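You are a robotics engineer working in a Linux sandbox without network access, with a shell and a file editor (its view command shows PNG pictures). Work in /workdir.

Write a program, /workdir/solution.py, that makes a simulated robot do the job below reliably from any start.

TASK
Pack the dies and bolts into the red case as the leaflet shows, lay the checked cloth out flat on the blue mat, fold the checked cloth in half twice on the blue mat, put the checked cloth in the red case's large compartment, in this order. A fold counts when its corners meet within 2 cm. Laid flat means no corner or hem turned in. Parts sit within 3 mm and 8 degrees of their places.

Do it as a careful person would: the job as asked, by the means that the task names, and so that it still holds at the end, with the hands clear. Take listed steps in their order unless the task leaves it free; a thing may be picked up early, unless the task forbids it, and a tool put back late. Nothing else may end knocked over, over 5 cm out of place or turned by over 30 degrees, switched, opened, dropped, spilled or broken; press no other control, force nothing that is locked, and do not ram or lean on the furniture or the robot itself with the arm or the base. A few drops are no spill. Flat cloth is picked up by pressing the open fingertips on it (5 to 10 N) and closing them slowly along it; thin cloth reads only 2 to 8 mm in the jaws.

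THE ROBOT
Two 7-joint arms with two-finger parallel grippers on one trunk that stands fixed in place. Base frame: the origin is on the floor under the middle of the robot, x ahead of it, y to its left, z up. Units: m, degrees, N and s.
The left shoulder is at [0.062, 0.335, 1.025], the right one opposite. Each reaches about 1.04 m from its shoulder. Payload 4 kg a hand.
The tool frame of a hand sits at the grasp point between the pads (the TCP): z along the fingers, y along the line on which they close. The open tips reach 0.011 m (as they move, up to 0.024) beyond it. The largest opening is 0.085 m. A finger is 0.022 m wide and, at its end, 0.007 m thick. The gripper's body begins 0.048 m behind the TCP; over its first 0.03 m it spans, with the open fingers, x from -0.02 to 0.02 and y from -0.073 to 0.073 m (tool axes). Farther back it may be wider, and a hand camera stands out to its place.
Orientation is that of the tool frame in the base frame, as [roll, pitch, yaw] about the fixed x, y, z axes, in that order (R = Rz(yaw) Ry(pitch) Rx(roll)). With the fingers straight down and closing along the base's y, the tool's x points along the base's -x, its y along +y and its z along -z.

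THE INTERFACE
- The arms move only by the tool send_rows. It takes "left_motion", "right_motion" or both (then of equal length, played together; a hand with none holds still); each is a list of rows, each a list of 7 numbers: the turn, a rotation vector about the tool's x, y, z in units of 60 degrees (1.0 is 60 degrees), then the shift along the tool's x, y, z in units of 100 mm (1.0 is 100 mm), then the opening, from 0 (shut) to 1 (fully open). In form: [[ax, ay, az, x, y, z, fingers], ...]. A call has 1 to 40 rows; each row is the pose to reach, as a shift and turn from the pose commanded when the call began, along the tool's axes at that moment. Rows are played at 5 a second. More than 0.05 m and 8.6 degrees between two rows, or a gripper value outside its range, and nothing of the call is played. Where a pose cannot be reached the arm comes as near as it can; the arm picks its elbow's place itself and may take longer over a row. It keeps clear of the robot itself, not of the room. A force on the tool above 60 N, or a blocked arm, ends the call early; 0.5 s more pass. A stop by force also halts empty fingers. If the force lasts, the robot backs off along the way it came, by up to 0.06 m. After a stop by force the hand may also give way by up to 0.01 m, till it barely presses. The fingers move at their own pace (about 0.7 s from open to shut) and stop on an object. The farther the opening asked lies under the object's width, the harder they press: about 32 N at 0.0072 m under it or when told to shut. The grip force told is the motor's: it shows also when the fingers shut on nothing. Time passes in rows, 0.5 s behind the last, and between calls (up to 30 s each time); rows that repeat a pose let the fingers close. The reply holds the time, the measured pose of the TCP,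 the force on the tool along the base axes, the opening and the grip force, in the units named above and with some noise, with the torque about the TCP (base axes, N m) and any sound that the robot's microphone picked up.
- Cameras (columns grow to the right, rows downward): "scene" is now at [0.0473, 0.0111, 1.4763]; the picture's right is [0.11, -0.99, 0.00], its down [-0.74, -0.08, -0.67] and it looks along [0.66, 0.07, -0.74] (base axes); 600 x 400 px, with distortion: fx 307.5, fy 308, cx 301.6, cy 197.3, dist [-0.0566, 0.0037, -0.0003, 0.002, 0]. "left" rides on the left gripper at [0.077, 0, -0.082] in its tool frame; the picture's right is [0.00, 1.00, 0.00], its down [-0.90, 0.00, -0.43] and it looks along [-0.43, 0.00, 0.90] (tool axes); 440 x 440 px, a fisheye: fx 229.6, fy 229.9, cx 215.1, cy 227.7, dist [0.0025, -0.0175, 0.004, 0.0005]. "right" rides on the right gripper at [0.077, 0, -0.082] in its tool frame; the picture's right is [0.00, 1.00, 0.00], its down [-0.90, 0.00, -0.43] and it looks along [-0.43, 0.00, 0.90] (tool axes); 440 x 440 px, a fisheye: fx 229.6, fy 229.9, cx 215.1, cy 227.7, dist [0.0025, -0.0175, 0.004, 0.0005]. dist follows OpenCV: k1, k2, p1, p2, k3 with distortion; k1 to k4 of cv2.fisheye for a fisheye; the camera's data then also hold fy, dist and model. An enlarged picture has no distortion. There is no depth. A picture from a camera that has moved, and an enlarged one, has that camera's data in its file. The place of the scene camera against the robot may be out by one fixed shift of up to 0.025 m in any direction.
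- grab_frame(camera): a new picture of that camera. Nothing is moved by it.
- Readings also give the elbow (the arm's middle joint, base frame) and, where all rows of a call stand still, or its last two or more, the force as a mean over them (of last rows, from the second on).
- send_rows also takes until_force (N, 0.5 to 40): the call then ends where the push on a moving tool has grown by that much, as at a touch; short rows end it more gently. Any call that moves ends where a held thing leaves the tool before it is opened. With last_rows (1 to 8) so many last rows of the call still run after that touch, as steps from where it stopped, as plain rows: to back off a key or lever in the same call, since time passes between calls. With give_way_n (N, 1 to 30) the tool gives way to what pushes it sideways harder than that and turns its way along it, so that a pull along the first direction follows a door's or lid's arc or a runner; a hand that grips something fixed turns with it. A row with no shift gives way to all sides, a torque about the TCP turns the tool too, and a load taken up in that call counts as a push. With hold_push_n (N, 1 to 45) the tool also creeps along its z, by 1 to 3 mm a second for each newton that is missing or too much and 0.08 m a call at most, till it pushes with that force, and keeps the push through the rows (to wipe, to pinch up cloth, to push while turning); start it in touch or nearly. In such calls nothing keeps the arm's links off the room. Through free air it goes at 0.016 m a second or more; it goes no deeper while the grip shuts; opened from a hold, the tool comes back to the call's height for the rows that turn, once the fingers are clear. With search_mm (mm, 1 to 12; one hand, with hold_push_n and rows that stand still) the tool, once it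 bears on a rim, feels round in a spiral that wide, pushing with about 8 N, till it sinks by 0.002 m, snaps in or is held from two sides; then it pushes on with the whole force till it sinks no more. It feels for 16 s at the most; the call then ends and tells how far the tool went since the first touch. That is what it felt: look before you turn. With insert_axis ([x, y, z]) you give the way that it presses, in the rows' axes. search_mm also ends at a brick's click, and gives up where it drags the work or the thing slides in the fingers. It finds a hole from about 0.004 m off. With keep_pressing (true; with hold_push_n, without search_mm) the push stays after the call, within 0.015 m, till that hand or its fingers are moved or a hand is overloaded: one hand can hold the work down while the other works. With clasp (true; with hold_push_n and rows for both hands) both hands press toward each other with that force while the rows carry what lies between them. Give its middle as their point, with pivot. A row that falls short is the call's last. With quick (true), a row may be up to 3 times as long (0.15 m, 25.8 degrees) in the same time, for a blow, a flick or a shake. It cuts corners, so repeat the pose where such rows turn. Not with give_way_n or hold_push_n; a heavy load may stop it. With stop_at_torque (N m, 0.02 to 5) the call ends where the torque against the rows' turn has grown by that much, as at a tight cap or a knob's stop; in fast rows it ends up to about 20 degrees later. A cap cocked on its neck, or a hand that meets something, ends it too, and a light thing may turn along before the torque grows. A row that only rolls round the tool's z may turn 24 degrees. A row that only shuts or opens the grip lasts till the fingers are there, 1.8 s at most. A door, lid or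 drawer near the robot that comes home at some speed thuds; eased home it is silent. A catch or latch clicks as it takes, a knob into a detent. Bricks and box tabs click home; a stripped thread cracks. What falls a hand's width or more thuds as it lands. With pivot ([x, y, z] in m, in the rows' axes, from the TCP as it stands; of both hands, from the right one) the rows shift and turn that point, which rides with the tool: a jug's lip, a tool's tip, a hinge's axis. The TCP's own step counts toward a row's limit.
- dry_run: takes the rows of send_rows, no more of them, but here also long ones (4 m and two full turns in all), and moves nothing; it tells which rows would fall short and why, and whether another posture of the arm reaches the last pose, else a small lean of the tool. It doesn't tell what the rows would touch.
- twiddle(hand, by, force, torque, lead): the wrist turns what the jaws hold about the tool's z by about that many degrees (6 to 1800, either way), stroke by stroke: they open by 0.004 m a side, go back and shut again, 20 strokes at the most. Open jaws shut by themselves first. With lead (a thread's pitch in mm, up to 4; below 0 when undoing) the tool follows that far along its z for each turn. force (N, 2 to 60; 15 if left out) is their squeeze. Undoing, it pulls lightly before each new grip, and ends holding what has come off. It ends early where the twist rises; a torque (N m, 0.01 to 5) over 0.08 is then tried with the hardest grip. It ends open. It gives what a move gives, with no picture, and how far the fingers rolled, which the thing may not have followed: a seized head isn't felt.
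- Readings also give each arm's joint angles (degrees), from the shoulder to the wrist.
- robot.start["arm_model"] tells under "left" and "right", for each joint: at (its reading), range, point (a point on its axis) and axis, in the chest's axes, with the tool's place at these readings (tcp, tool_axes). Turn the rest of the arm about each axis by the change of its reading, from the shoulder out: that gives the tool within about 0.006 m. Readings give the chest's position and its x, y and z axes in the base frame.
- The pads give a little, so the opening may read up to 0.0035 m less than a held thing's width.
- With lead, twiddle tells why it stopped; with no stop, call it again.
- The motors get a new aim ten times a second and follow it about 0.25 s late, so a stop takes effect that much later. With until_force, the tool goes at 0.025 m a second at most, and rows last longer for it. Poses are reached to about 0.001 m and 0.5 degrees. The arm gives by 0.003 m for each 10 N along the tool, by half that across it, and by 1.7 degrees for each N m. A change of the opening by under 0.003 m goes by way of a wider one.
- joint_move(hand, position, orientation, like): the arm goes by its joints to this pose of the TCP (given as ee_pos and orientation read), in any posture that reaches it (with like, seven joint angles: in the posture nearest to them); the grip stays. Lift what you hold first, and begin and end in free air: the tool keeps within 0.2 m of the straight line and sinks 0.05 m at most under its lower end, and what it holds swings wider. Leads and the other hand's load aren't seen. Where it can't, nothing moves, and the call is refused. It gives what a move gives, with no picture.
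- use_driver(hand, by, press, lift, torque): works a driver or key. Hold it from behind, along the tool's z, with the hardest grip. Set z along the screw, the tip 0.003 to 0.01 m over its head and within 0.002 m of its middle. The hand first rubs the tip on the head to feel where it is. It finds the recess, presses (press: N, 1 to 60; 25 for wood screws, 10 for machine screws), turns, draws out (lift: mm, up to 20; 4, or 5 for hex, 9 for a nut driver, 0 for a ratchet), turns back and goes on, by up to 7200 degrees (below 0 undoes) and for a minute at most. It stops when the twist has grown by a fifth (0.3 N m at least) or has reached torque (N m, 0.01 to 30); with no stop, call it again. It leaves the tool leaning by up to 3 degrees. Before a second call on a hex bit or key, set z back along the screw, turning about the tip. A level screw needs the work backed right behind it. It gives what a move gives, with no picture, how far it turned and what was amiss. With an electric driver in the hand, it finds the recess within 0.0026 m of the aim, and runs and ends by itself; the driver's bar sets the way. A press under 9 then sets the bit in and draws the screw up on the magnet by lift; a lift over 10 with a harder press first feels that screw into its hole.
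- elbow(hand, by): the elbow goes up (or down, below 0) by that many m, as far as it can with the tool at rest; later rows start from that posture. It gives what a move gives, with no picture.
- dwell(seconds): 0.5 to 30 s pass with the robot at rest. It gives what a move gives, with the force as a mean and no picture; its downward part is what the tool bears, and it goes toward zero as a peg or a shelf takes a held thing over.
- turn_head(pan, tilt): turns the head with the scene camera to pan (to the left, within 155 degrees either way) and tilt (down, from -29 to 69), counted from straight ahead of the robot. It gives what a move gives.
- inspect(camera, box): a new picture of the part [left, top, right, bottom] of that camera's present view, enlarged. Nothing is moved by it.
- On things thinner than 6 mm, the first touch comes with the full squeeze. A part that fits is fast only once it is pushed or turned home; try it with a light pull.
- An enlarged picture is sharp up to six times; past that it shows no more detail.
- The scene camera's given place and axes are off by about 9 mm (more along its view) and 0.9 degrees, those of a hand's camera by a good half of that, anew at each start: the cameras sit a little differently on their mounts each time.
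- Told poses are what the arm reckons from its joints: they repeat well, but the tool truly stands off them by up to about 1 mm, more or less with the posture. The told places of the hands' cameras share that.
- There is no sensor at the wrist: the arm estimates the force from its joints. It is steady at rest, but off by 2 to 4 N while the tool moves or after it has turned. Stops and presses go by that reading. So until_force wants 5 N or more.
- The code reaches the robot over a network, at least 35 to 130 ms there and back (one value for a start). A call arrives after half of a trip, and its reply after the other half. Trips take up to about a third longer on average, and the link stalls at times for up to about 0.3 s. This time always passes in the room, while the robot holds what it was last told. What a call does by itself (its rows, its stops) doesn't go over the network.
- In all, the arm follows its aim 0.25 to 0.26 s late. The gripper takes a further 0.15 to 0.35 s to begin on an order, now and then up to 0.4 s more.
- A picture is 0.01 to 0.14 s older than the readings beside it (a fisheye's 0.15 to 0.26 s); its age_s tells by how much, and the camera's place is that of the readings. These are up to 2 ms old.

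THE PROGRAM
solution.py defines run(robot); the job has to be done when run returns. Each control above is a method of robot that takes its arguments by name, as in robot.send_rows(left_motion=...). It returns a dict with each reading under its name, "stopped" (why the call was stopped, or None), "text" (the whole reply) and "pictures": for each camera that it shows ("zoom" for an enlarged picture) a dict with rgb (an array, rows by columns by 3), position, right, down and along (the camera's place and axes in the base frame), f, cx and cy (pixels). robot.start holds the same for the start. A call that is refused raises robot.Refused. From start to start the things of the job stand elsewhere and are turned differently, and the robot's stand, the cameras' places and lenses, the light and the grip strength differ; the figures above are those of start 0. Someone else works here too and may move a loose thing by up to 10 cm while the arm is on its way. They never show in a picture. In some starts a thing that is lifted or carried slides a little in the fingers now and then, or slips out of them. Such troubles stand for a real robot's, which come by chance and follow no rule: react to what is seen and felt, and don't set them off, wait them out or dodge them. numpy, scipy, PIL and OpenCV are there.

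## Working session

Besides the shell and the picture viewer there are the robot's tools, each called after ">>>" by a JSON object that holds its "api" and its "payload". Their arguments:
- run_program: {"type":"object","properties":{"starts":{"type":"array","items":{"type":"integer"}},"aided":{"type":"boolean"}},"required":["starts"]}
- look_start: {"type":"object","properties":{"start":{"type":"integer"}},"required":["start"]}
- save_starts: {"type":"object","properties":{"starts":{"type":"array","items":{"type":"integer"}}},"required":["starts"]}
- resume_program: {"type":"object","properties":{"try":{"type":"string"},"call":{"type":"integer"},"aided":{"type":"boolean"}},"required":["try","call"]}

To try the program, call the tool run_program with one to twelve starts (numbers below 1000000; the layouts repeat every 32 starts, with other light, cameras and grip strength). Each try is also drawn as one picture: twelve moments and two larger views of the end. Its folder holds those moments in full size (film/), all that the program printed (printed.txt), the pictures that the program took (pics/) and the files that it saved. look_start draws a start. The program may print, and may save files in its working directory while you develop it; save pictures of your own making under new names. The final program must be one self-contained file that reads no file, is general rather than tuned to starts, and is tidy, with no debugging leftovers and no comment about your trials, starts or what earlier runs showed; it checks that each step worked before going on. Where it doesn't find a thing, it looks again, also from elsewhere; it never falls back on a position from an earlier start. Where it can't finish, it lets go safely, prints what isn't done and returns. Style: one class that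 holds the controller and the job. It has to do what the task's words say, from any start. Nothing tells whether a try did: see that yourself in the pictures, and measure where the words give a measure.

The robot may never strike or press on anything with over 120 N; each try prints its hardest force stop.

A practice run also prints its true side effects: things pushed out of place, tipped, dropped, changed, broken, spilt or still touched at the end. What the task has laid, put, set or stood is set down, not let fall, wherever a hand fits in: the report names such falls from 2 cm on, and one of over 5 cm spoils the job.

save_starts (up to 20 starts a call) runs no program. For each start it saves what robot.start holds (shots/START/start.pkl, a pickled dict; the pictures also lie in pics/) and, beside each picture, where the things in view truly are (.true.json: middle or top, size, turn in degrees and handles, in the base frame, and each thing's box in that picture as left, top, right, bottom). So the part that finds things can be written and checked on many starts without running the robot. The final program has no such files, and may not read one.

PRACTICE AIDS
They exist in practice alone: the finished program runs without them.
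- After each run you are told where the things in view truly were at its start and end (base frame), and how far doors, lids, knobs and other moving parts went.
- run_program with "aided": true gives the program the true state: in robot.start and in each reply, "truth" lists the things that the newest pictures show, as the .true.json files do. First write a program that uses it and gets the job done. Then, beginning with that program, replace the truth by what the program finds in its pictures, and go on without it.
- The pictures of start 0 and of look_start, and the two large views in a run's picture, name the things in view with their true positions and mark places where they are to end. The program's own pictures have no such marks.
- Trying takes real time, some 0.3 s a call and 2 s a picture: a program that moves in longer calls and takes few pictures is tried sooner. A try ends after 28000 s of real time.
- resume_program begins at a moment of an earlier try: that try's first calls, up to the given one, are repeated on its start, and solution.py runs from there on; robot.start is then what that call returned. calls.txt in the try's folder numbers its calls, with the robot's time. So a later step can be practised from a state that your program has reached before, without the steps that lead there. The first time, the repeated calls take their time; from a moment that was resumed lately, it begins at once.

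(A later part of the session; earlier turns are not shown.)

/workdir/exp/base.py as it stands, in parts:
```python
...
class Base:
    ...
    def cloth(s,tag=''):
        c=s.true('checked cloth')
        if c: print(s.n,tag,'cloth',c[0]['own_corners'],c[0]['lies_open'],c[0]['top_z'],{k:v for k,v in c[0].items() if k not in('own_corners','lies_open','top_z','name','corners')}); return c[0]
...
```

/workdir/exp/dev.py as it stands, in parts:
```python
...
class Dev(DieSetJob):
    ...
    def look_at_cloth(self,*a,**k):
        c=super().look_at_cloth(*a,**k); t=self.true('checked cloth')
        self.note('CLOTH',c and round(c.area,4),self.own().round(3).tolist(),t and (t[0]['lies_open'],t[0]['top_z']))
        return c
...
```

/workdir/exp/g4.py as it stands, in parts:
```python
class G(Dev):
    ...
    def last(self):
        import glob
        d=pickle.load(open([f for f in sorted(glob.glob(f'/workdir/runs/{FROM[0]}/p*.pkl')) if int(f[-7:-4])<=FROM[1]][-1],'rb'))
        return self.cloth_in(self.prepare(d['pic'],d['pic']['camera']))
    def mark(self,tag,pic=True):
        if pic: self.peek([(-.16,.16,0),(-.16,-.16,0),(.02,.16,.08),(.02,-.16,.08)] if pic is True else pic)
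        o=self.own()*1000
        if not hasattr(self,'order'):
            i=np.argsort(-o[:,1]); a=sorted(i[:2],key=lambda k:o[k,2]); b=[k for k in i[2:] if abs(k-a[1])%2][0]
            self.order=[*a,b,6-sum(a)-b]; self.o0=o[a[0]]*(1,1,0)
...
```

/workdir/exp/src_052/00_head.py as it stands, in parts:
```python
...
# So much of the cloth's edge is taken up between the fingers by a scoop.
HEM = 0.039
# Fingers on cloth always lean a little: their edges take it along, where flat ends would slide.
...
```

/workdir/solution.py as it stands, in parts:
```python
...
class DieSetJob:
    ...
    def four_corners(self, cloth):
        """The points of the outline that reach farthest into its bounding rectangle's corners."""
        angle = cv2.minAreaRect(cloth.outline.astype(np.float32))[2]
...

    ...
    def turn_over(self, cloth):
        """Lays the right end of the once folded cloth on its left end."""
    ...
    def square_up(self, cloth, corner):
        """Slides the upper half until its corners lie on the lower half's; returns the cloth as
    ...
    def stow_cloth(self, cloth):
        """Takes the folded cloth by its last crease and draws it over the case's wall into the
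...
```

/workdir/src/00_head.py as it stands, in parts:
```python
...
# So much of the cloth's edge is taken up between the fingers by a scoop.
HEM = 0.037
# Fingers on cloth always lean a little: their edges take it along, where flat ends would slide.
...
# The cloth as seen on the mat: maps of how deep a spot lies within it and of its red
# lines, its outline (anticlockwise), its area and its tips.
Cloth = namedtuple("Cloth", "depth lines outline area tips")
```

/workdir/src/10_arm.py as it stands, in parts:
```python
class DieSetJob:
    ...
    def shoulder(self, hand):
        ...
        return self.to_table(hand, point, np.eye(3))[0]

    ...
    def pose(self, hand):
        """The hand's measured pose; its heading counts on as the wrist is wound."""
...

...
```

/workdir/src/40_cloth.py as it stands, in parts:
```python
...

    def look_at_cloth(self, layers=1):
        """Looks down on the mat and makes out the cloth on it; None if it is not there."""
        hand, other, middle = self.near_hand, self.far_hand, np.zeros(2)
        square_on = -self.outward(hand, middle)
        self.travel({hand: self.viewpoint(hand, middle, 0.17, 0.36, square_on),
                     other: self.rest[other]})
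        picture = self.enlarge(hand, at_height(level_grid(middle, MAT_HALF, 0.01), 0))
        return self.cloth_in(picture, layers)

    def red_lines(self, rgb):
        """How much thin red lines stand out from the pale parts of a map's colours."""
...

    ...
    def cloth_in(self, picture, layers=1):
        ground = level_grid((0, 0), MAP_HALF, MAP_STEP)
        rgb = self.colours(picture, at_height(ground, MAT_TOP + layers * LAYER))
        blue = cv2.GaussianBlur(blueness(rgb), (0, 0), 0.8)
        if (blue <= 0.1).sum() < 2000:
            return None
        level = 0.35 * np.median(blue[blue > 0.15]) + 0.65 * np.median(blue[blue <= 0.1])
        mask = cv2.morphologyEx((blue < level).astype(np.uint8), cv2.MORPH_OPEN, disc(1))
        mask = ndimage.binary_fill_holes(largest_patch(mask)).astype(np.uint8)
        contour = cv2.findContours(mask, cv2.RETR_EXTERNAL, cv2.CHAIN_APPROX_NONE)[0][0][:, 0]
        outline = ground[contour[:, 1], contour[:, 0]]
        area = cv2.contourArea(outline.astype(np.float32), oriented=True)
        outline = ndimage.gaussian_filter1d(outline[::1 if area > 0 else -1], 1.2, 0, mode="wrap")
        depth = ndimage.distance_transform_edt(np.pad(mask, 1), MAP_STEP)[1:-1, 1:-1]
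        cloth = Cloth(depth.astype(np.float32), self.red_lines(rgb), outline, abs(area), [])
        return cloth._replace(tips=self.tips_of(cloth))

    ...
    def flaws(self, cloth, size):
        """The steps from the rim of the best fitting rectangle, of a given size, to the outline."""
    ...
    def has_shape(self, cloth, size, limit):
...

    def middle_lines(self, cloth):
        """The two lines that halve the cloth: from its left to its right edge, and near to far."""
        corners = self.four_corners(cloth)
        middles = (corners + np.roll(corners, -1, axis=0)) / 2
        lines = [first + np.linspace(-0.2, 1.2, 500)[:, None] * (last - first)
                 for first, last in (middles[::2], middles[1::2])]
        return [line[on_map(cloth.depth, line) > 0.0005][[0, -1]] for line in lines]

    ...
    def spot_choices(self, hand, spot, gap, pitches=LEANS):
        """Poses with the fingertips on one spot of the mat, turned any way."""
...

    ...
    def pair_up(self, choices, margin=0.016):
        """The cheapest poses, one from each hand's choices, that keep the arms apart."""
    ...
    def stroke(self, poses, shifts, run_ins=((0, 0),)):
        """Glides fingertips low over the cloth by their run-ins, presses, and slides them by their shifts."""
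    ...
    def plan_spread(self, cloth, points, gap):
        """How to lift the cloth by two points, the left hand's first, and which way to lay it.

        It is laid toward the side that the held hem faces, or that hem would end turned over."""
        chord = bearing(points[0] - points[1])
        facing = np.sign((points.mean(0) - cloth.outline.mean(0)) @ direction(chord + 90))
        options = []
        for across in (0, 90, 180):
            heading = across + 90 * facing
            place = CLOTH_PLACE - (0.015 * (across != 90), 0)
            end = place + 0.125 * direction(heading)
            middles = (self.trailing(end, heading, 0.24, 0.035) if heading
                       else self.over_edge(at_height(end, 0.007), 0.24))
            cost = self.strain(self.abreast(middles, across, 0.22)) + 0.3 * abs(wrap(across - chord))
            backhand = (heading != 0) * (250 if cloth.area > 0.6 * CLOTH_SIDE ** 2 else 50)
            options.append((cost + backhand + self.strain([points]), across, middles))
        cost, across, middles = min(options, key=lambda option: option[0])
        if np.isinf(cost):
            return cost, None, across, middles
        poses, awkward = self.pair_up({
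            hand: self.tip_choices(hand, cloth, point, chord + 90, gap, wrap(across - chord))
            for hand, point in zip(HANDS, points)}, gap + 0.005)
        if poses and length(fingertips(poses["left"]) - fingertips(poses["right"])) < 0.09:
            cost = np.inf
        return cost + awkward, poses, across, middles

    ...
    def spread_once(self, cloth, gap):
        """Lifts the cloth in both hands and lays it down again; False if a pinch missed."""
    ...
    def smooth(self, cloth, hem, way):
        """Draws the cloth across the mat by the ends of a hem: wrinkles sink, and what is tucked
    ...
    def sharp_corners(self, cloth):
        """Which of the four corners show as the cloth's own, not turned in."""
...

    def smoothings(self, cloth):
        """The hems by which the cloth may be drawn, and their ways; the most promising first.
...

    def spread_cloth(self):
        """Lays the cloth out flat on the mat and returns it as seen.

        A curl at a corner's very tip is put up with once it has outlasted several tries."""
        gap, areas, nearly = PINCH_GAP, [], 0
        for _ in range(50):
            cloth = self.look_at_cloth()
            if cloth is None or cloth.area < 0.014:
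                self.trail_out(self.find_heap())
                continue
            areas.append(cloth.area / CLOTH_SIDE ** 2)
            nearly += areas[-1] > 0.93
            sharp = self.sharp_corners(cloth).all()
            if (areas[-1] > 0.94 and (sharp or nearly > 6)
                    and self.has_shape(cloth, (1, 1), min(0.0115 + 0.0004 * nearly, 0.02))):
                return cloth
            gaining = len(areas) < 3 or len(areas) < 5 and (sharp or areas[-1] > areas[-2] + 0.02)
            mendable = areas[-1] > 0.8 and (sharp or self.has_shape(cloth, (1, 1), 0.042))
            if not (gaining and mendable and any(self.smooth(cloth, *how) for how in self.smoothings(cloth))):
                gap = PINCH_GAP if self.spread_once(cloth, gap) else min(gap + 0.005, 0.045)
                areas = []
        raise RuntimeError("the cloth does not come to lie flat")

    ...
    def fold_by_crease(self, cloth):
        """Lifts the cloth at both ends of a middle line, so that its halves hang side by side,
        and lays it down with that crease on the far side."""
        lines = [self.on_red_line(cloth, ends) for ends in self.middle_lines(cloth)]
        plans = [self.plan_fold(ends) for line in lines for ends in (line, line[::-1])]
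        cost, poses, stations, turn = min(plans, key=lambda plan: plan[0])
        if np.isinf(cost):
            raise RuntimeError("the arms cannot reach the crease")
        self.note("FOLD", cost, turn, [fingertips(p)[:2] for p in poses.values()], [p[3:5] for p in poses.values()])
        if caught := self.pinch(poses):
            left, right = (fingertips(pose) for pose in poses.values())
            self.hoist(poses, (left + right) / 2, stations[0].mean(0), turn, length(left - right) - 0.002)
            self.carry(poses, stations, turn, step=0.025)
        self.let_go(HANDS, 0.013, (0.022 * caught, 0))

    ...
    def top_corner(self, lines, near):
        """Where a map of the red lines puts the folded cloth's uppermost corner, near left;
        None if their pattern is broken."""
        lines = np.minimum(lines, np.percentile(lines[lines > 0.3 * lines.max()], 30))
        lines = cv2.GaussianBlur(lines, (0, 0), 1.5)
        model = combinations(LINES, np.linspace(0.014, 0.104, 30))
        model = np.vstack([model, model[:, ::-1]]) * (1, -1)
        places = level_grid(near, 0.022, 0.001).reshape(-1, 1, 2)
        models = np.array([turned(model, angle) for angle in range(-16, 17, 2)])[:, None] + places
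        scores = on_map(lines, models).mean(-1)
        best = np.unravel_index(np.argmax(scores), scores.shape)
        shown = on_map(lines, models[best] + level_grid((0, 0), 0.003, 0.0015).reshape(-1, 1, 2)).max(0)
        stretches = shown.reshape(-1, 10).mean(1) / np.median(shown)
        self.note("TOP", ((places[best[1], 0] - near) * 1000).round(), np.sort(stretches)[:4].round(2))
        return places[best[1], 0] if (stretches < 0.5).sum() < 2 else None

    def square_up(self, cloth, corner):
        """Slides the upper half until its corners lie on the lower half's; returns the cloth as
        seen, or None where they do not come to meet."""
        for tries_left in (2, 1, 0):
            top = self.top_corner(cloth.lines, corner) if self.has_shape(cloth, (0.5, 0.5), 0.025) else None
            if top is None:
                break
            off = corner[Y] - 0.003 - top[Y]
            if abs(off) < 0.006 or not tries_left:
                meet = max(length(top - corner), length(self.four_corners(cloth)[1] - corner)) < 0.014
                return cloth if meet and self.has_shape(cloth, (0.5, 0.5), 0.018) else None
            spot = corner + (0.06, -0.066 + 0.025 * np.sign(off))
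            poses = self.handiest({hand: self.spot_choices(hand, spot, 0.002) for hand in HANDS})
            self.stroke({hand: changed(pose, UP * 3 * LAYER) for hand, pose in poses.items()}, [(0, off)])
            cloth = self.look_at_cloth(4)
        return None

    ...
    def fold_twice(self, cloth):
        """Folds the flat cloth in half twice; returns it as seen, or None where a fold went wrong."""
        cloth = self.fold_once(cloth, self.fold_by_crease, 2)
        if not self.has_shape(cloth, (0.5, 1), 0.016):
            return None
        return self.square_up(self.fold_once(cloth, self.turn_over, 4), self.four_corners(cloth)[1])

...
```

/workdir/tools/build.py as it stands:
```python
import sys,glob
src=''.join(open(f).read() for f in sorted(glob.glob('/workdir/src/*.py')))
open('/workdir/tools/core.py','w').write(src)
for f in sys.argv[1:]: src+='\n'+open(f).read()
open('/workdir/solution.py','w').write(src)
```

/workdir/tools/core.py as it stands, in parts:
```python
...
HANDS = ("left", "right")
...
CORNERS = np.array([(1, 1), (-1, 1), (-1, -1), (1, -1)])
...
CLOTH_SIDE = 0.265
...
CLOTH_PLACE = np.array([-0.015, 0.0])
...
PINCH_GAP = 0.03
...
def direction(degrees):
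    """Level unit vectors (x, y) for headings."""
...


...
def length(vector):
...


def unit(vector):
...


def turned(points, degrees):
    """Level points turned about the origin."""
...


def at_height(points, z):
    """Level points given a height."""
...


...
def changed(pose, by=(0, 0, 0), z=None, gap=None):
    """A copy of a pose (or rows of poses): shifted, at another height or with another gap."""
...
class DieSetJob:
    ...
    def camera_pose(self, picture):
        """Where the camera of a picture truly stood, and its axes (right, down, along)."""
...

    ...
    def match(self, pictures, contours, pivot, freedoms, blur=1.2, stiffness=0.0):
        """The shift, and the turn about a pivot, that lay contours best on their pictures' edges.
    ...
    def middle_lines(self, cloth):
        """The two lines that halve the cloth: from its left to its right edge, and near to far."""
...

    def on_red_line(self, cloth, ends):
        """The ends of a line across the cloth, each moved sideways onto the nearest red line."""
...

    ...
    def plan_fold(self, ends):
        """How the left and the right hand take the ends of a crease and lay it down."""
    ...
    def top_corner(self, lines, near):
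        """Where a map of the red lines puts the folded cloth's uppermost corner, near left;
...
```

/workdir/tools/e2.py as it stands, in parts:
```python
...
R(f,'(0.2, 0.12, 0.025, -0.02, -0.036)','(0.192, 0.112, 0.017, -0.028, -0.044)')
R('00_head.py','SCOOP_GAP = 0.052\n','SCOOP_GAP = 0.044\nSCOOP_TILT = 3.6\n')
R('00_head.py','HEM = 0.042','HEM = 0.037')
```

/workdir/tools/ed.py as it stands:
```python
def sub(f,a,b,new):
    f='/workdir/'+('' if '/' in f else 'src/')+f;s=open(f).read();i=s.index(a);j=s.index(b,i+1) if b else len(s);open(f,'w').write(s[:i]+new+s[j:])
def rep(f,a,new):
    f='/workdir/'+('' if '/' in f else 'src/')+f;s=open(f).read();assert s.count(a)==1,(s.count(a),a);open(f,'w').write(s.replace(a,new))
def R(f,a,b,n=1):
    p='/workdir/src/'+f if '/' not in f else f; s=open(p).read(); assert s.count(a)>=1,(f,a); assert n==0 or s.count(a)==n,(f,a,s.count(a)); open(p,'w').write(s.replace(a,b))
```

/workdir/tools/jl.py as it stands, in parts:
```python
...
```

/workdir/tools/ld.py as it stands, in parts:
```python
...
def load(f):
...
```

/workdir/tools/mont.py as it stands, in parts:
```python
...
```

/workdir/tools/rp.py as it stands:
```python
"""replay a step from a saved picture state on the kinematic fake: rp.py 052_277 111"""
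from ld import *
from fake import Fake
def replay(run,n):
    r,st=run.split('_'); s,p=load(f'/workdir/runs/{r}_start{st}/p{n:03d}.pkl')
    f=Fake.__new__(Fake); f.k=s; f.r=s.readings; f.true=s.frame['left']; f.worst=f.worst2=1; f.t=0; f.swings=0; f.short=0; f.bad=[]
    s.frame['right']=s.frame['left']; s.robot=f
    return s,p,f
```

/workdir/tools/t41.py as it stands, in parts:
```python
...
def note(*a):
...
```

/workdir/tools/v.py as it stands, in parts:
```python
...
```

```bash
cd /workdir/tools; cat > t52.py <<'E'
from rp import *
for run,n in (('054_385',310),('054_385',423),('054_385',455),('054_389',int(sorted(f for f in glob.glob('/workdir/runs/054_start389/p*.pkl') if int(f[-7:-4])<=301)[-1][-7:-4]))):
    s,p,f=replay(run,n); c=s.cloth_in(p); out=[]
    s.note=lambda *a:out.append(a)
    s.draw_taut=lambda a:0
    try: s.spread_once(c,.03)
    except RuntimeError as e: print(e)
    print(n,[a for a in out if a[0]=='CARRY'][-1][1:].__repr__().replace(' ',''),[float(a[1]) for a in out if a[0]=='TIGHT'],f.short,[round(a[1],3) for a in out if a[0]=='SPAN'][0])
print(s.shoulder('left'),s.shoulder('right'))
E
python3 t52.py; python3 - <<'E'
from ed import *
R('40_cloth.py','''            place = CLOTH_PLACE - (0.015 * (across != 90), 0)
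            end = place + 0.125 * direction(heading)
''','''            end = CLOTH_PLACE + 0.125 * direction(heading)
            if across != 90:
                end += (-0.015, 0.03 * unit(self.shoulder(self.far_hand))[Y])
''')
E
cd ..; python3 tools/build.py; cd tools; python3 t52.py
```

```text
310 ([[-88,-24,24],[-88,-12,12],[-88,-24,12],[-88,-12,0],[-88,-12,0]],[[-103,-24,24],[-88,-24,24],[-88,-24,24],[-103,-24,24],[17,36,0]]) [-0.04, -0.038, -0.038, -0.038, -0.038, -0.038, -0.038, -0.038, -0.038, -0.038, -0.038] 33 0.178
423 ([[-90,-12,12],[-90,-12,12],[-90,-24,12],[-90,-12,0],[-90,-12,12]],[[-105,-24,24],[-105,-24,24],[-90,-24,24],[-105,-24,24],[-90,-12,36]]) [] 0 0.164
455 ([[-88,-12,12],[-88,-12,12],[-88,-24,12],[-88,-12,0],[-88,-12,0]],[[-103,-24,24],[-103,-24,24],[-88,-24,24],[-88,-12,36],[17,36,0]]) [-0.038, -0.038, -0.038, -0.038, -0.038, -0.038, -0.038, -0.038, -0.038] 10 0.173
297 ([[104,-24,-24],[104,-24,-24],[89,-24,-24],[104,-24,-24],[89,-12,-36]],[[104,-12,-12],[89,-12,-12],[89,-24,-12],[89,-12,0],[89,-12,0]]) [] 0 0.158
[-0.8863  0.2723  0.2848] [-0.4185 -0.2057  0.2848]
310 ([[-88,-24,24],[-88,-12,12],[-88,-24,12],[-88,-12,0],[-73,36,0]],[[-103,-24,24],[-103,-24,24],[-88,-24,24],[-103,-24,24],[2,36,0]]) [-0.095, -0.044, -0.039, -0.038, -0.038, -0.038, -0.039] 33 0.178
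423 ([[-90,-12,12],[-90,-12,12],[-90,-24,12],[-90,-12,0],[-90,-12,0]],[[-105,-24,24],[-105,-24,24],[-90,-24,24],[-90,-24,24],[-90,-12,36]]) [] 0 0.164
455 ([[-103,-12,12],[-88,-12,12],[-88,-24,12],[-88,-12,0],[-88,36,0]],[[-103,-24,24],[-103,-24,24],[-88,-24,24],[-103,-24,24],[2,36,0]]) [-0.047, -0.042, -0.044, -0.044, -0.042, -0.04, -0.039, -0.039, -0.039, -0.039] 32 0.173
297 ([[104,-24,-24],[104,-24,-24],[89,-24,-24],[89,-24,-24],[89,-12,-36]],[[104,-12,-12],[89,-12,-12],[89,-24,-12],[89,-12,0],[89,-12,0]]) [] 0 0.158
[-0.8863  0.2723  0.2848] [-0.4185 -0.2057  0.2848]
```

```bash
cd /workdir/tools; python3 - <<'E'
from ed import *
R('40_cloth.py','''            end = CLOTH_PLACE + 0.125 * direction(heading)
            if across != 90:
                end += (-0.015, 0.03 * unit(self.shoulder(self.far_hand))[Y])
''','''            end = CLOTH_PLACE - (0.015 * (across != 90), 0) + 0.125 * direction(heading)
''')
R('40_cloth.py','''        costs = (2 * turns ** 2 + (pitches - pitch) ** 2 + (1.2 if point[Z] > 0.005 else 100) * rolls ** 2) / 50
''','''        costs = (np.where(np.abs(turns) > 60, 60, 2) * turns ** 2 + (pitches - pitch) ** 2
                 + (1.2 if point[Z] > 0.005 else 100) * rolls ** 2) / 50
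''')
E
cd ..; python3 tools/build.py; cd tools; python3 t52.py | cut -c1-230; (timeout 200 python3 t36.py 1 12 > /tmp/a.txt 2>&1 &) ; timeout 200 python3 t36.py 5 24 2>&1 | cut -c1-250; sleep 5; cut -c1-250 /tmp/a.txt
```

```text
310 ([[-88,-24,24],[-88,-12,12],[-88,-24,12],[-88,-12,0],[-88,-12,0]],[[-103,-24,24],[-88,-24,24],[-88,-24,24],[-103,-24,24],[-103,-24,24]]) [] 0 0.178
423 ([[-90,-12,12],[-90,-12,12],[-90,-24,12],[-90,-12,0],[-90,-12,12]],[[-105,-24,24],[-105,-24,24],[-90,-24,24],[-105,-24,24],[-90,-12,36]]) [] 0 0.164
455 ([[-88,-12,12],[-88,-12,12],[-88,-24,12],[-88,-12,0],[-88,-12,0]],[[-103,-24,24],[-103,-24,24],[-88,-24,24],[-88,-12,36],[-103,-24,24]]) [] 0 0.173
297 ([[104,-24,-24],[104,-24,-24],[89,-24,-24],[104,-24,-24],[89,-12,-36]],[[104,-12,-12],[89,-12,-12],[89,-24,-12],[89,-12,0],[89,-12,0]]) [] 0 0.158
[-0.8863  0.2723  0.2848] [-0.4185 -0.2057  0.2848]
5 8 moves 8 packed 8 309s cpu18 room41 arms94 sw16 short0 flip62 TIGHT[0.0, 1.0] unflip TIGHT[0.002, 1.0] TIGHT[0.002, 1.0] TIGHT[0.002, 1.0] TIGHT[0.002, 1.0]
TIGHT 0.004 1
24 8 moves 15 packed 8 420s cpu27 room18 arms208 sw15 short0 flip0
1 8 moves 8 packed 8 352s cpu20 room17 arms101 sw29 short0 flip0 TIGHT[0.001, 1.0] TIGHT[0.002, 1.0] TIGHT[0.004, 1.0]
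12 8 moves 12 packed 8 367s cpu23 room14 arms21 sw13 short0 flip15 TIGHT[0.0, 1.0] TIGHT[0.001, 1.0] TIGHT[0.001, 1.0] TIGHT[0.001, 1.0] TIGHT[0.001, 1.0] TIGHT[0.002, 1.0]
```

```bash
cd /workdir/tools; cat > e4.py <<'E'
from ed import *
f='40_cloth.py'
R(f,'''    def spread_cloth(self):''','''    def wipe_out(self, cloth):
        """Holds the cloth down with one hand while the other wipes out over the corner that is
        turned in most; False where the arms have no room for that."""
        box = cv2.boxPoints(cv2.minAreaRect(cloth.outline.astype(np.float32)))
        lacks = length(box[:, None] - cloth.outline).min(1)
        outward = unit(box[lacks.argmax()] - box.mean(0))
        shifts = np.outer((2 * min(lacks.max(), 0.04) + 0.008, 0), outward)
        middles = box[lacks.argmax()] - np.outer((0.008, 0.22), outward) - shifts / 2
        plans = [(*self.pair_up({hand: self.spot_choices(hand, spot, 0.002)
                                 for hand, spot in zip(HANDS, middles[::order])}, 0.06), shifts[::order])
                 for order in (1, -1)]
        poses, _, shifts = min(plans, key=lambda plan: plan[1])
        self.note("WIPE", _, lacks.max())
        if poses:
            self.stroke({hand: changed(poses[hand], at_height(-shift / 2, 0))
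                         for hand, shift in zip(HANDS, shifts)}, shifts, np.zeros((2, 2)))
        return poses is not None

    def spread_cloth(self):''')
sub(f,'''            if not (gaining and mendable and any(''','''        raise RuntimeError("the cloth does not come''','''            if gaining and mendable and any(self.smooth(cloth, *how) for how in self.smoothings(cloth)):
                continue
            if mendable and not sharp and nearly > 3 and wipes < 2 and self.wipe_out(cloth):
                wipes += 1
                continue
            gap = PINCH_GAP if self.spread_once(cloth, gap) else min(gap + 0.005, 0.045)
            areas, wipes = [], 0
''')
R(f,'gap, areas, nearly = PINCH_GAP, [], 0','gap, areas, nearly, wipes = PINCH_GAP, [], 0, 0')
E
python3 e4.py; cd ..; python3 tools/build.py; cd tools; cat > t53.py <<'E'
from rp import *
L=[int(l.split()[0][1:]) for l in open('/workdir/runs/054_start426/log.txt') if '] CLOTH 0.06' in l]
for n in L[-5:]:
    s,p,f=replay('054_426',n); c=s.cloth_in(p); s.note=lambda *a:print(' ',*a,end='')
    print(n,round(c.area/CLOTH_SIDE**2,2),s.sharp_corners(c)*1,round(length(s.flaws(c,(1,1))).max(),3),end=''); print('',s.wipe_out(c),f.short,round(f.worst,3),round(f.worst2,3))
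E
python3 t53.py; cat ../exp/w2.py
```

```text
569 0.95 [1 1 0 0] 0.031  WIPE 23.700000000000003 0.028500876530357953 True 0 0.054 0.025
579 0.94 [1 1 0 1] 0.032  WIPE 22.200000000000003 0.0290279571116703 True 0 0.054 0.033
585 0.95 [1 1 0 0] 0.032  WIPE 22.200000000000003 0.030737519736868984 True 0 0.054 0.029
591 0.94 [1 1 0 0] 0.032  WIPE 22.200000000000003 0.030011082325362627 True 0 0.054 0.028
601 0.95 [1 1 0 1] 0.032  WIPE 22.200000000000003 0.029826502221012956 True 0 0.054 0.03
LAST=[]
class C(E):
    REAL=3700
    def look_at_cloth(self,*a):
        c=super().look_at_cloth(*a); LAST[:]=[c]; return c
    def square_up(self,c,corner):
        r=super().square_up(c,corner)
        if r is None and self.has_shape(LAST[0],(.5,.5),.025): self.note('TROUBLE','forced'); return LAST[0]
        return r
def run(robot):
    s=C(robot); s.k=int(re.search(r'start(\d+)',os.getcwd())[1])//32
    try:
        s.work()
        while len(s.packed)==8: s.attempt(s.put_cloth_away)
    except TimeoutError: pass
    except Exception: s.note(traceback.format_exc()); print('EXC')
```

```bash
cd /workdir; cat > exp/x.py <<'E'
FROM=('052_start277',84)
def go(s,k):
    cloth=s.last(); s.mark('start',0); c=s.four_corners(cloth)[1]; s.packer='right'; s.mirages=[]
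    s.turn_over(cloth); cloth=s.look_at_cloth(4); s.mark('f2',0)
    r=s.square_up(cloth,c); s.mark('sq%d'%bool(r),0)
    r=s.stow_cloth(r or cloth); s.mark('stow%d'%r,0)
E
python3 tools/build.py exp/dev.py exp/g4.py exp/x.py; python3 -c "import ast;ast.parse(open('solution.py').read())"; ls runs | tail -2
```

```text
058_start277
059_start277
```

>>> {"api": "resume_program", "payload": {"try": "052_start277", "call": 84, "aided": true}}

```text
start 277: the program ran to its end; ended at 302 s after 18 calls; force stops 0; side effects: none; picture: runs/060_start277/film.png
truly, at the start (base frame, m): small socket die middle [0.63, 0.111, 0.753], turned 96.0 degrees; small spigot die middle [0.51, 0.394, 0.751], turned 59.0 degrees; medium socket die middle [0.571, 0.432, 0.752], turned 113.0 degrees; medium spigot die middle [0.588, 0.328, 0.752], turned 51.0 degrees; large socket die middle [0.524, 0.322, 0.753], turned 66.0 degrees; large spigot die middle [0.665, 0.203, 0.755], turned 86.0 degrees; die bolt middle [0.579, 0.379, 0.761], turned 116.0 degrees; die bolt middle [0.639, 0.277, 0.761], turned 170.0 degrees; checked cloth middle [0.798, 0.32, 0.755], its own corners [[0.785, 0.407, 0.746], [0.848, 0.381, 0.741], [0.723, 0.222, 0.743], [0.742, 0.371, 0.741]], 27% lying open; blue mat top [0.697, 0.06, 0.742], turned -90.0 degrees; red case's large compartment top [0.629, -0.245, 0.744], turned -90.0 degrees
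truly, at the end (base frame, m): small socket die middle [0.656, 0.408, 0.753], turned 95.0 degrees; small spigot die middle [0.51, 0.394, 0.751], turned 59.0 degrees; medium socket die middle [0.571, 0.432, 0.752], turned 113.0 degrees; medium spigot die middle [0.588, 0.328, 0.752], turned 51.0 degrees; large socket die middle [0.524, 0.322, 0.753], turned 66.0 degrees; large spigot die middle [0.656, 0.337, 0.756], turned 86.0 degrees; die bolt middle [0.579, 0.379, 0.761], turned 116.0 degrees; die bolt middle [0.639, 0.277, 0.761], turned 170.0 degrees; checked cloth middle [0.63, -0.263, 0.75], its own corners [[0.573, -0.203, 0.745], [0.569, -0.221, 0.75], [0.575, -0.185, 0.757], [0.578, -0.209, 0.776]], 26% lying open; blue mat top [0.697, 0.06, 0.742], turned -90.0 degrees; red case's large compartment top [0.629, -0.245, 0.744], turned -90.0 degrees; red die case middle [0.692, -0.245, 0.752], turned -90.0 degrees
[0 257s 0r] X start 0,0,3 1,-4,12 1,-266,8 1,-263,3 []
[11 279s 85r] X f2 -1,-2,3 -2,-6,6 5,24,15 -7,11,24 []
[11 279s 86r] X sq0 -1,-2,3 -2,-6,6 5,24,15 -7,11,24 []
[18 302s 224r] X stow1 3,-397,5 -1,-415,10 5,-379,17 8,-403,36 []
```

```bash
cd /workdir; for r in 055 056 057 058 059; do echo $r; grep -h "] X" runs/${r}_start277/log.txt | sed 's/^[^]]*\] X//' | grep -v start | head -7; done; cd tools; python3 jl.py 060_277 1 12 150; python3 v.py 2 480 060_277:11,18
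```

```text
055
 hover 0,0,3 1,-4,12 1,-266,8 1,-263,3 []
 press 0,0,3 0,-4,12 1,-266,8 1,-263,3 []
 press 0,0,3 0,-4,12 1,-266,8 1,-263,3 []
 shut 0,-4,3 -3,-17,14 21,-247,19 16,-251,3 [2.4]
 shut 0,-4,3 -3,-17,14 21,-247,19 16,-251,3 [2.4]
 lift 0,-4,3 -3,-17,14 20,-240,20 14,-242,3 [2.4]
 w1 0,-4,3 -3,-17,14 12,-202,69 13,-209,52 [2.4]
056
 0.052 -1 0 14 2.5 0.4 0.58 5 0.041999999999999996
 lift 0,0,4 1,-4,12 11,-241,22 9,-234,10 [4.4]
 over 0,0,4 1,-3,12 5,-55,30 7,-54,20 [4.0]
 let 0,0,3 0,-2,7 2,2,10 6,-23,26 [18.0]
 iron 0,0,3 0,-2,7 2,2,10 2,-12,23 [5.9]
057
 0.032 -1.5 0 14 2.5 0.4 0.58 5 0.022
 lift -1,-1,3 0,-5,12 14,-251,31 20,-249,24 [2.4]
 over -1,-1,3 1,-3,12 11,-27,42 18,-29,35 [2.4]
 let -1,-1,3 -1,-2,5 2,14,10 4,-4,23 [16.5]
 iron -1,-1,3 -1,-2,5 2,14,9 4,2,22 [5.3]
058
 0.024 -2 0 14 2.5 0.4 0.75 5 0.014
 lift -1,-1,3 -2,-8,13 6,-245,14 1,-261,3 [4.8]
 over -1,-1,3 -2,-8,13 -2,-243,12 1,-263,3 [0.0]
 let -1,-1,3 -2,-8,13 -2,-243,12 1,-263,3 [14.1]
 iron -1,-1,3 -2,-8,13 -2,-243,12 1,-263,3 [5.9]
059
 0.044 -1 0 14 2.5 0.4 0.45 5 0.033999999999999996
 lift 0,0,4 0,-5,12 14,-258,6 16,-260,3 [2.9]
 over 0,0,3 1,-3,12 3,-50,25 12,-63,9 [2.9]
 let 0,0,3 0,-2,7 1,9,11 3,-10,25 [16.7]
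 iron 0,0,3 -1,-2,4 -3,11,8 -7,1,23 [5.5]
 dab 0,0,3 -1,-2,4 -3,11,8 -7,1,23 [7.7]
 slift -1,5,3 -2,4,4 -4,17,8 -4,6,21 [3.5]
1 260s s l -67 -115 30|0 0 4 w44.4 ey0.05 j35,71,0,35,4,76,-36 r -314 -515 200|0 0 0 w85.1 ey-0.47 j-47,16,-31,113,10,54,11 
2 263s s l -64 -99 27|0 1 3 w2.9 ey0.06 j34,68,-1,42,3,71,-35 
3 264s s l -66 -94 27|0 0 3 w2.4 ey0.06 j33,68,0,42,3,72,-35 
4 268s s l -68 102 35|0 0 -14 w2.4 ey0.26 j3,54,-12,77,-6,48,-7 
5 270s s l -67 137 76|0 0 -14 w16.5 ey0.28 j-1,50,-12,76,-6,53,-4 
6 272s s l -96 85 36|-10 0 0 w5.3 ey0.19 j16,52,-5,78,5,50,-13 r -314 -514 200|0 0 0 w85.1 ey-0.47 j-47,16,-31,113,10,54,10 
7 274s s l -122 122 38|-10 0 0 w5.3 ey0.21 j13,48,-5,87,6,46,-11 
8 276s s l -121 122 29|-10 0 0 w5.3 ey0.21 j12,49,-6,87,6,44,-10 
9 276s s l -122 124 65|-10 0 0 w5.3 ey0.21 j12,45,-6,86,5,49,-10 
10 279s s l -58 -7 266|6 11 0 w85.1 ey0.14 j29,42,1,54,6,75,-36 r -314 -514 201|0 0 0 w85.1 ey-0.47 j-47,15,-31,113,10,55,11 
11 CLOTH  0.019 [[-0.129, 0.132, 0.003], [-0.13, 0.128, 0.006], [-0.123, 0.158, 0.015], [-0.135, 0.145, 0.024]] (0.28, 0.764)
11 X  f2 -1,-2,3 -2,-6,6 5,24,15 -7,11,24 []
11 TOP  [-11.  -9.] [1.19 1.21 1.23 1.24]
11 X  sq0 -1,-2,3 -2,-6,6 5,24,15 -7,11,24 []
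11 SCOOP  right 0 0 1 1
12 285s s l -315 277 199|0 0 0 w85.1 ey0.28 j0,10,2,118,0,52,2 r -73 32 29|5 0 4 w44.4 ey-0.2 j29,72,-26,37,23,72,-39 
```

View /workdir/view/a.png

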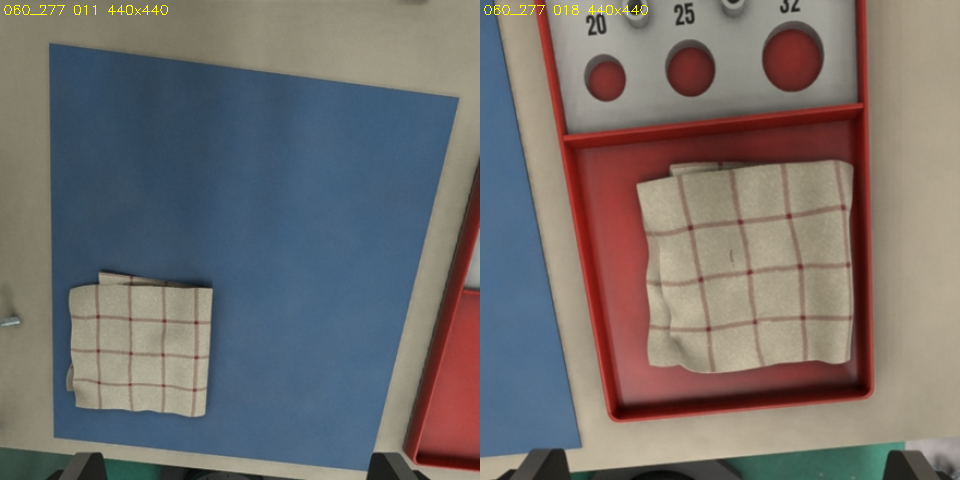

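```bash
cd /workdir/tools; cat > t54.py <<'E'
from ld import *
import ast
rows=[]; flat=[]
for d in sorted(glob.glob('/workdir/runs/05[124]_*')):
    L=[]
    for l in open(d+'/log.txt'):
        m=re.match(r'\[(\d+) .*?\] CLOTH (0\.\d+) (\[\[.*\]\])',l)
        if m: L.append((int(m[1]),float(m[2]),np.array(ast.literal_eval(m[3]))))
    for a,b in zip(L,L[1:]):
        if a[1]>.065 and .031<b[1]<.038: flat.append([a[2][np.argmax(a[2][:,:2]@c),2]*1000 for c in CORNERS])
        if .031<a[1]<.038 and .015<b[1]<.022:
            s,p=load(d+'/p%03d.pkl'%a[0]); s.note=lambda *a:0; c0=s.cloth_in(p,2); k=s.four_corners(c0)
            s,p=load(d+'/p%03d.pkl'%b[0]); s.note=lambda *a:0; c=s.cloth_in(p,4)
            hems,crease=s.middle_lines(c)[0]; mid=s.middle_lines(c0)[0].mean(0)
            i=np.argsort(a[2][:,1]); t=b[2][i[:2],1]-k[1][1]; lo=b[2][i[2:],1]-k[1][1]
            top=s.top_corner(c.lines,k[1]); est=2*(crease-mid)[1]; t2=s.top_corner(c.lines,k[1]+(0,est))
            f=lambda x:'--' if x is None else '%d'%round((x-k[1])[1]*1e3)
            rows.append('%d/%s/%s:%d,%d;%d'%(round(est*1e3),f(top),f(t2),*np.round(np.sort(t)*1e3),round(lo.mean()*1e3)))
print(*rows,sep='  ')
flat=np.array(flat); print(len(flat),np.percentile(flat,(50,75,90),axis=0).round(),(flat>7).mean(0).round(2))
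E
python3 t54.py
```

```text
-319/-22/-297:-298,-264;-303  -274/-22/-252:-261,-258;-260  -277/-22/-255:-255,-245;-254  -257/-22/-235:-259,-251;-259  -273/-22/-251:-260,-258;-265  -248/-22/-226:-260,-255;-255  -278/-22/-256:-262,-237;-239  -255/-22/-233:-259,-255;-259  -269/-22/-247:-268,-258;-264  -261/-22/-239:-256,-255;-250  -249/-22/-227:-256,-253;-255  -263/-22/-241:-273,-264;-267  -250/-22/-228:-257,-250;-239  -266/-22/-245:-260,-255;-268  -305/-22/-283:-266,-250;-281  -290/-22/-268:-260,-257;-284  -263/-22/-241:-254,-253;-256  -348/-22/-370:-272,-266;-308  -283/-22/-261:-258,-257;-268  -6/-7/-7:-12,3;-6  6/3/2:-12,3;-5  -2/1/0:-9,6;-4  5/-3/-3:-6,4;-6  -3/-3/-1:-5,10;-5  12/4/4:5,18;-4  -7/--/--:-15,2;-8  -63/--/-41:-131,-1;-7  -36/6/--:-172,-13;-1  3/1/1:1,8;-6  -8/-13/-12:-20,0;-6  42/19/20:6,14;10  -9/-11/-12:-15,-5;-6  6/-1/-1:-10,14;-4  20/8/8:4,5;-3  14/7/7:1,4;-7  -1/-3/-3:-4,13;-5
42 [[ 4.  3.  4.  4.]
 [11.  6.  7.  8.]
 [15. 12. 11. 11.]] [0.4  0.24 0.24 0.26]/workdir/tools/core.py:2009: RuntimeWarning: invalid value encountered in divide
  stretches = shown.reshape(-1, 10).mean(1) / np.median(shown)
/workdir/tools/core.py:2009: RuntimeWarning: divide by zero encountered in divide
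  stretches = shown.reshape(-1, 10).mean(1) / np.median(shown)
```

```bash
cd /workdir/tools; grep -h "] FOLD" ../runs/05[124]_*/log.txt | sed 's/.*FOLD//; s/\[array.*//' | awk '{printf "%d/%d ",$1,$2}'; echo; cat > t55.py <<'E'
from rp import *
k=0
for d in sorted(glob.glob('/workdir/runs/054_*')):
    for l in open(d+'/log.txt'):
        if '] FOLD' in l:
            n=int(l.split()[0][1:]); s,p,f=replay('054_'+d.split('start')[1],n); c=s.cloth_in(p)
            lines=[s.on_red_line(c,e) for e in s.middle_lines(c)]
            P=[s.plan_fold(e) for l in lines for e in (l,l[::-1])]
            print(d[-3:],*['t%d c%.0f %s'%(q[2],q[0],str([x[3:5].round().astype(int).tolist() for x in q[1].values()]).replace(' ','')) for q in P if q[1]],sep=' | '); break
E
python3 t55.py; python3 f1.py 054 2>&1 | tail -5 | cut -c1-300
```

```text
33/-1 103/93 97/-91 99/-92 107/-96 107/-95 105/-89 33/-1 33/-1 33/0 33/-1 33/0 33/0 35/5 36/9 34/4 34/-2 44/-3 37/3 36/0 97/-89 34/4 33/0 34/4 34/4 33/0 34/2 102/92 104/90 35/7 107/-94 33/0 33/1 33/0 33/1 33/0 36/-2 33/0 33/-1 33/0 39/-1 34/-4 34/1 35/-6 
        F2 [2.9]  left 0 0 1 1 rel. to lowest: 0,0,3 -6,-9,5 -12,4,8 -17,3,13
446 484 turn1 p 12.0 12.0 [2.2, 2.2] [[12, 0], [12, 0]] side 255,251 off -7,-2 top-bot L 1,3,0 R -2,6,8 botx -129,-126
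        F2 [2.5]  left 0 0 1 1 rel. to lowest: -1,-4,3 -3,-6,3 4,6,3 7,3,9
446 578 turn-6 p 12.0 12.0 [2.2, 2.2] [[12, 0], [12, 0]] side 255,260 off -8,0 top-bot L -2,-3,0 R 1,0,4 botx -131,-134
        F2 [2.9]  left 0 0 1 1 rel. to lowest: 0,-2,3 -9,-13,3 8,11,10 0,-6,12Traceback (most recent call last):
  File "/workdir/tools/t55.py", line 9, in <module>
    print(d[-3:],*['t%d c%.0f %s'%(q[2],q[0],str([x[3:5].round().astype(int).tolist() for x in q[1].values()]).replace(' ','')) for q in P if q[1]],sep=' | '); break
                   ~~~~~~~~~~~~~~^~~~~~~~~~~~~~~~~~~~~~~~~~~~~~~~~~~~~~~~~~~~~~~~~~~~~~~~~~~~~~~~~~~~~~~~~~~~~~~~~~~~~~~~~~~~~~
TypeError: %d format: a real number is required, not numpy.ndarray
```

```bash
cd /workdir/tools; sed -i 's/%(q\[2\],q\[0\]/%(q[3],q[0]/' t55.py; python3 t55.py | head -6; for r in 051 052; do python3 f1.py $r 2>&1 | grep "turn-\?[89][0-9]" | sed 's/ p .*side/ side/' ; done
```

```text
385 | t92 c102 [[357,12],[-3,24]]
388 | t7 c36 [[263,12],[83,12]] | t97 c91 [[352,24],[-8,30]]
389 | t-94 c107 [[4,30],[4,12]]
391 | t0 c34 [[269,12],[89,12]] | t91 c94 [[359,24],[-1,30]]
398 | t0 c35 [[271,12],[91,12]] | t91 c89 [[359,24],[-1,30]]
436 | t0 c34 [[271,12],[91,12]] | t-90 c119 [[1,30],[1,30]] | t89 c89 [[361,24],[1,30]]
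129 291 turn93 side 249,259 off -154,149 top-bot L 5,-250,-12 R 26,-266,0 botx -123,-132
131 206 turn-91 side 265,248 off 152,-138 top-bot L 38,262,0 R 13,256,-1 botx -132,-130
131 316 turn-92 side 264,252 off 142,-142 top-bot L 14,266,1 R 19,258,-4 botx -125,-133
133 241 turn-96 side 255,260 off 142,-148 top-bot L 16,259,2 R 12,259,-1 botx -126,-132
133 273 turn-95 side 257,255 off 140,-142 top-bot L 8,264,3 R 7,257,-7 botx -124,-130
133 462 turn-89 side 259,255 off 147,-138 top-bot L 18,265,2 R 18,256,-3 botx -132,-128
259 106 turn-89 side 264,252 off 148,-139 top-bot L 24,264,7 R 18,255,-1 botx -132,-133
```

```bash
cd /workdir/tools; cat > e5.py <<'E'
from ed import *
f='40_cloth.py'
R(f,'def look_at_cloth(self, layers=1):','def look_at_cloth(self, layers=1, slant=0):')
R(f,'0.17, 0.36, square_on),','0.17, 0.36, square_on, slant),')
R(f,'''        cloth = Cloth(depth.astype(np.float32), self.red_lines(rgb), outline, abs(area), [])
''','''        cloth = Cloth(depth.astype(np.float32), self.red_lines(rgb), outline, abs(area), [],
                      self.camera_pose(picture)[0])
''')
R('00_head.py','''its outline (anticlockwise), its area and its tips.
Cloth = namedtuple("Cloth", "depth lines outline area tips")''','''its outline (anticlockwise), its area, its tips, and the camera's place.
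Cloth = namedtuple("Cloth", "depth lines outline area tips seen_from")''')
R(f,'''    def middle_lines(self, cloth):''','''    def curls(self, cloth):
        """How far the flat cloth's corners stand up, going by their shifts in a slanting view."""
        views = cloth, self.look_at_cloth(slant=40) or cloth
        corners = [self.four_corners(view) for view in views]
        slopes = np.subtract(*((points - view.seen_from[:2]) / view.seen_from[Z]
                               for points, view in zip(corners, views)))
        return (np.subtract(*corners) * slopes).sum(1) / np.maximum(length(slopes), 0.2) ** 2

    def middle_lines(self, cloth):''')
sub(f,'''        and lays it down with that crease on the far side."""''','''        if np.isinf(cost):
            raise RuntimeError("the arms cannot reach the crease")''','''        and lays it down with that crease on the far side.

        The corner beyond the right hand will end uppermost, so it had better not be curled."""
        lines = [self.on_red_line(cloth, ends) for ends in self.middle_lines(cloth)]
        creases = [ends for line in lines for ends in (line, line[::-1])]
        uppermost = [np.argmax(self.four_corners(cloth) @ turned(right - left, 45)) for left, right in creases]
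        forfeits = 20000 * np.maximum(self.curls(cloth)[uppermost] - 0.002, 0)
        plans = [self.plan_fold(ends) for ends in creases]
        cost, poses, stations, turn = plans[np.argmin(forfeits + [plan[0] for plan in plans])]
''')
sub(f,'    def square_up(self','''            if top is None:''','''    def square_up(self, cloth, once_folded):
        """Slides the upper half until its corners lie on the lower half's; returns the cloth as
        seen, or None where they do not come to meet.

        The pattern repeats, so the crease's place has to tell roughly where the upper half ends."""
        corner, middle = self.four_corners(once_folded)[1], self.middle_lines(once_folded)[0].mean(0)
        for tries_left in (3, 2, 1, 0):
            if not self.has_shape(cloth, (0.5, 0.5), 0.03):
                break
            overshoot = 2 * (self.middle_lines(cloth)[0][1] - middle)[Y] - 0.005
            top = self.top_corner(cloth.lines, corner + (0, overshoot))
''')
R(f,'''            off = corner[Y] - 0.003 - top[Y]
            if abs(off) < 0.006 or''','''            off = corner[Y] - 0.004 - top[Y]
            self.note("OFF", ((top - corner) * 1000).round(), ((self.four_corners(cloth)[1] - corner) * 1000).round())
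            if abs(off) < 0.005 or''')
R(f,'self.turn_over, 4), self.four_corners(cloth)[1])','self.turn_over, 4), cloth)')
R(f,'shown.reshape(-1, 10).mean(1) / np.median(shown)','shown.reshape(-1, 10).mean(1) / max(np.median(shown), 1e-6)')
R(f,'lines[lines > 0.3 * lines.max()]','lines[lines >= 0.3 * lines.max()]')
R('00_head.py','HEM = 0.037','HEM = 0.039')
E
python3 e5.py; cd ..; python3 tools/build.py exp/dev.py exp/g4.py exp/x.py; cd tools; cat > t56.py <<'E'
from rp import *
n=[int(l.split()[0][1:]) for l in open('/workdir/runs/054_start391/log.txt') if '] FOLD' in l][0]
s,p,f=replay('054_391',n); c=s.cloth_in(p); s.enlarge=lambda *a:(print(s.pose('left')),p)[1]
s.fold_by_crease(c); print(f.short,f.worst)
E
python3 t56.py | cut -c1-150
```

```text
[ -0.1745   0.0096   0.2087  60.7999  17.7558 -35.5733   0.085 ]
FOLD 33.7439086365171 0.8840148148580056 [array([0.0068, 0.1131]), array([ 0.0032, -0.1212])] [array([269.116,  12.   ]), array([89.116, 12.   ])]
TIGHT -0.003 1
CARRY [[-91, 24, 0], [-90, 12, 0]] [[89, 24, 0], [90, 12, 0]]
CARRY [[-90, 12, 0], [-90, 12, 0], [-90, 12, 0], [-90, 12, 0], [-90, 12, 0]] [[90, 12, 0], [90, 12, 0], [90, 12, 0], [90, 12, 0], [90, 12, 0]]
0 0.05318032507540603
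```

>>> {"api": "resume_program", "payload": {"try": "052_start277", "call": 84, "aided": true}}

```text
start 277: the program ran to its end; ended at 279 s after 11 calls; force stops 0; side effects: none; picture: runs/061_start277/film.png
truly, at the start (base frame, m): small socket die middle [0.63, 0.111, 0.753], turned 96.0 degrees; small spigot die middle [0.51, 0.394, 0.751], turned 59.0 degrees; medium socket die middle [0.571, 0.432, 0.752], turned 113.0 degrees; medium spigot die middle [0.588, 0.328, 0.752], turned 51.0 degrees; large socket die middle [0.524, 0.322, 0.753], turned 66.0 degrees; large spigot die middle [0.665, 0.203, 0.755], turned 86.0 degrees; die bolt middle [0.579, 0.379, 0.761], turned 116.0 degrees; die bolt middle [0.639, 0.277, 0.761], turned 170.0 degrees; checked cloth middle [0.798, 0.32, 0.755], its own corners [[0.785, 0.407, 0.746], [0.848, 0.381, 0.741], [0.723, 0.222, 0.743], [0.742, 0.371, 0.741]], 27% lying open; blue mat top [0.697, 0.06, 0.742], turned -90.0 degrees; red case's large compartment top [0.629, -0.245, 0.744], turned -90.0 degrees
truly, at the end (base frame, m): small socket die middle [0.656, 0.408, 0.753], turned 95.0 degrees; small spigot die middle [0.51, 0.394, 0.751], turned 59.0 degrees; medium socket die middle [0.571, 0.432, 0.752], turned 113.0 degrees; medium spigot die middle [0.588, 0.328, 0.752], turned 51.0 degrees; large socket die middle [0.524, 0.322, 0.753], turned 66.0 degrees; large spigot die middle [0.656, 0.337, 0.756], turned 86.0 degrees; die bolt middle [0.579, 0.379, 0.761], turned 116.0 degrees; die bolt middle [0.639, 0.277, 0.761], turned 170.0 degrees; checked cloth middle [0.622, 0.143, 0.748], its own corners [[0.569, 0.193, 0.743], [0.567, 0.19, 0.749], [0.586,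 0.204, 0.743], [0.546, 0.187, 0.764]], 28% lying open; blue mat top [0.697, 0.06, 0.742], turned -90.0 degrees; red case's large compartment top [0.629, -0.245, 0.744], turned -90.0 degrees; red die case middle [0.692, -0.245, 0.752], turned -90.0 degrees; leaflet middle [1.044, 0.135, 0.873], turned -91.0 degrees
EXC s(once_folded)[0].mean(0)
                     ~~~~~~~~~~~~~~~~~^^^^^^^^^^^^^
  File "solution.py", line 1492, in four_corners
    angle = cv2.minAreaRect(cloth.outline.astype(np.float32))[2]
                            ^^^^^^^^^^^^^
AttributeError: 'numpy.ndarray' object has no attribute 'outline'

[0 257s 0r] X start 0,0,3 1,-4,12 1,-266,8 1,-263,3 []
[11 279s 92r] X f2 0,-1,3 -2,-4,9 17,10,3 -23,-7,24 []
```

```bash
cd /workdir/tools; python3 jl.py 061_277 1 9 110;  grep -h "^\[[2-8] .*send_rows" ../runs/061_start277/log.txt | grep -o " F\[[^]]*\]" | head -8 | paste -sd' '; python3 - <<'E'
from ld import *
ims=[]
for r,n in (('052',84),('060',11),('061',11)):
    s,p=load(f'/workdir/runs/{r}_start277/p{n:03d}.pkl'); ims.append(top(s,p,(-.07,0 if r=='052' else .07),(.095,.16 if r=='052' else .1),.0006,.007))
cv2.imwrite('/workdir/view/a.png',np.hstack(ims))
E
```

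```text
1 260s s l -67 -115 30|0 0 4 w44.4 ey0.05 j35,71,0,35,3,76,-36 r -314 -515 200|0 0 0 w85.1 ey-0.47 j-47,16,-31,113,10,54,11 
2 263s s l -63 -99 27|0 1 3 w2.9 ey0.06 j34,68,-1,41,3,71,-35 
3 264s s l -65 -93 27|0 0 3 w2.9 ey0.06 j34,68,0,42,4,72,-35 
4 268s s l -68 99 37|0 0 -14 w2.9 ey0.26 j3,54,-12,77,-6,48,-7 
5 270s s l -67 134 76|0 0 -14 w16.7 ey0.28 j0,50,-12,76,-6,53,-4 
6 272s s l -96 85 36|-10 0 0 w5.5 ey0.19 j16,52,-5,78,5,50,-13 r -315 -514 200|0 0 0 w85.1 ey-0.47 j-47,15,-31,113,10,54,11 
7 274s s l -122 122 38|-10 0 0 w5.5 ey0.21 j13,48,-6,87,6,45,-11 
8 276s s l -122 122 29|-10 0 0 w5.5 ey0.21 j12,49,-6,87,6,45,-10 
9 276s s l -123 123 66|-10 0 0 w5.5 ey0.21 j12,46,-6,86,5,49,-10 
 F[-3.2, -5.4, 14.2]  F[-2.2, -1.1, 2.3]  F[-2.4, -0.6, 0.7]  F[-3.7, 0.2, -2.8]  F[-0.5, -0.2, 0.3]  F[-1.5, 1.4, 1.6]  F[-2.2, -0.5, -1.5]  F[-2.9, -0.1, 4.2]
```

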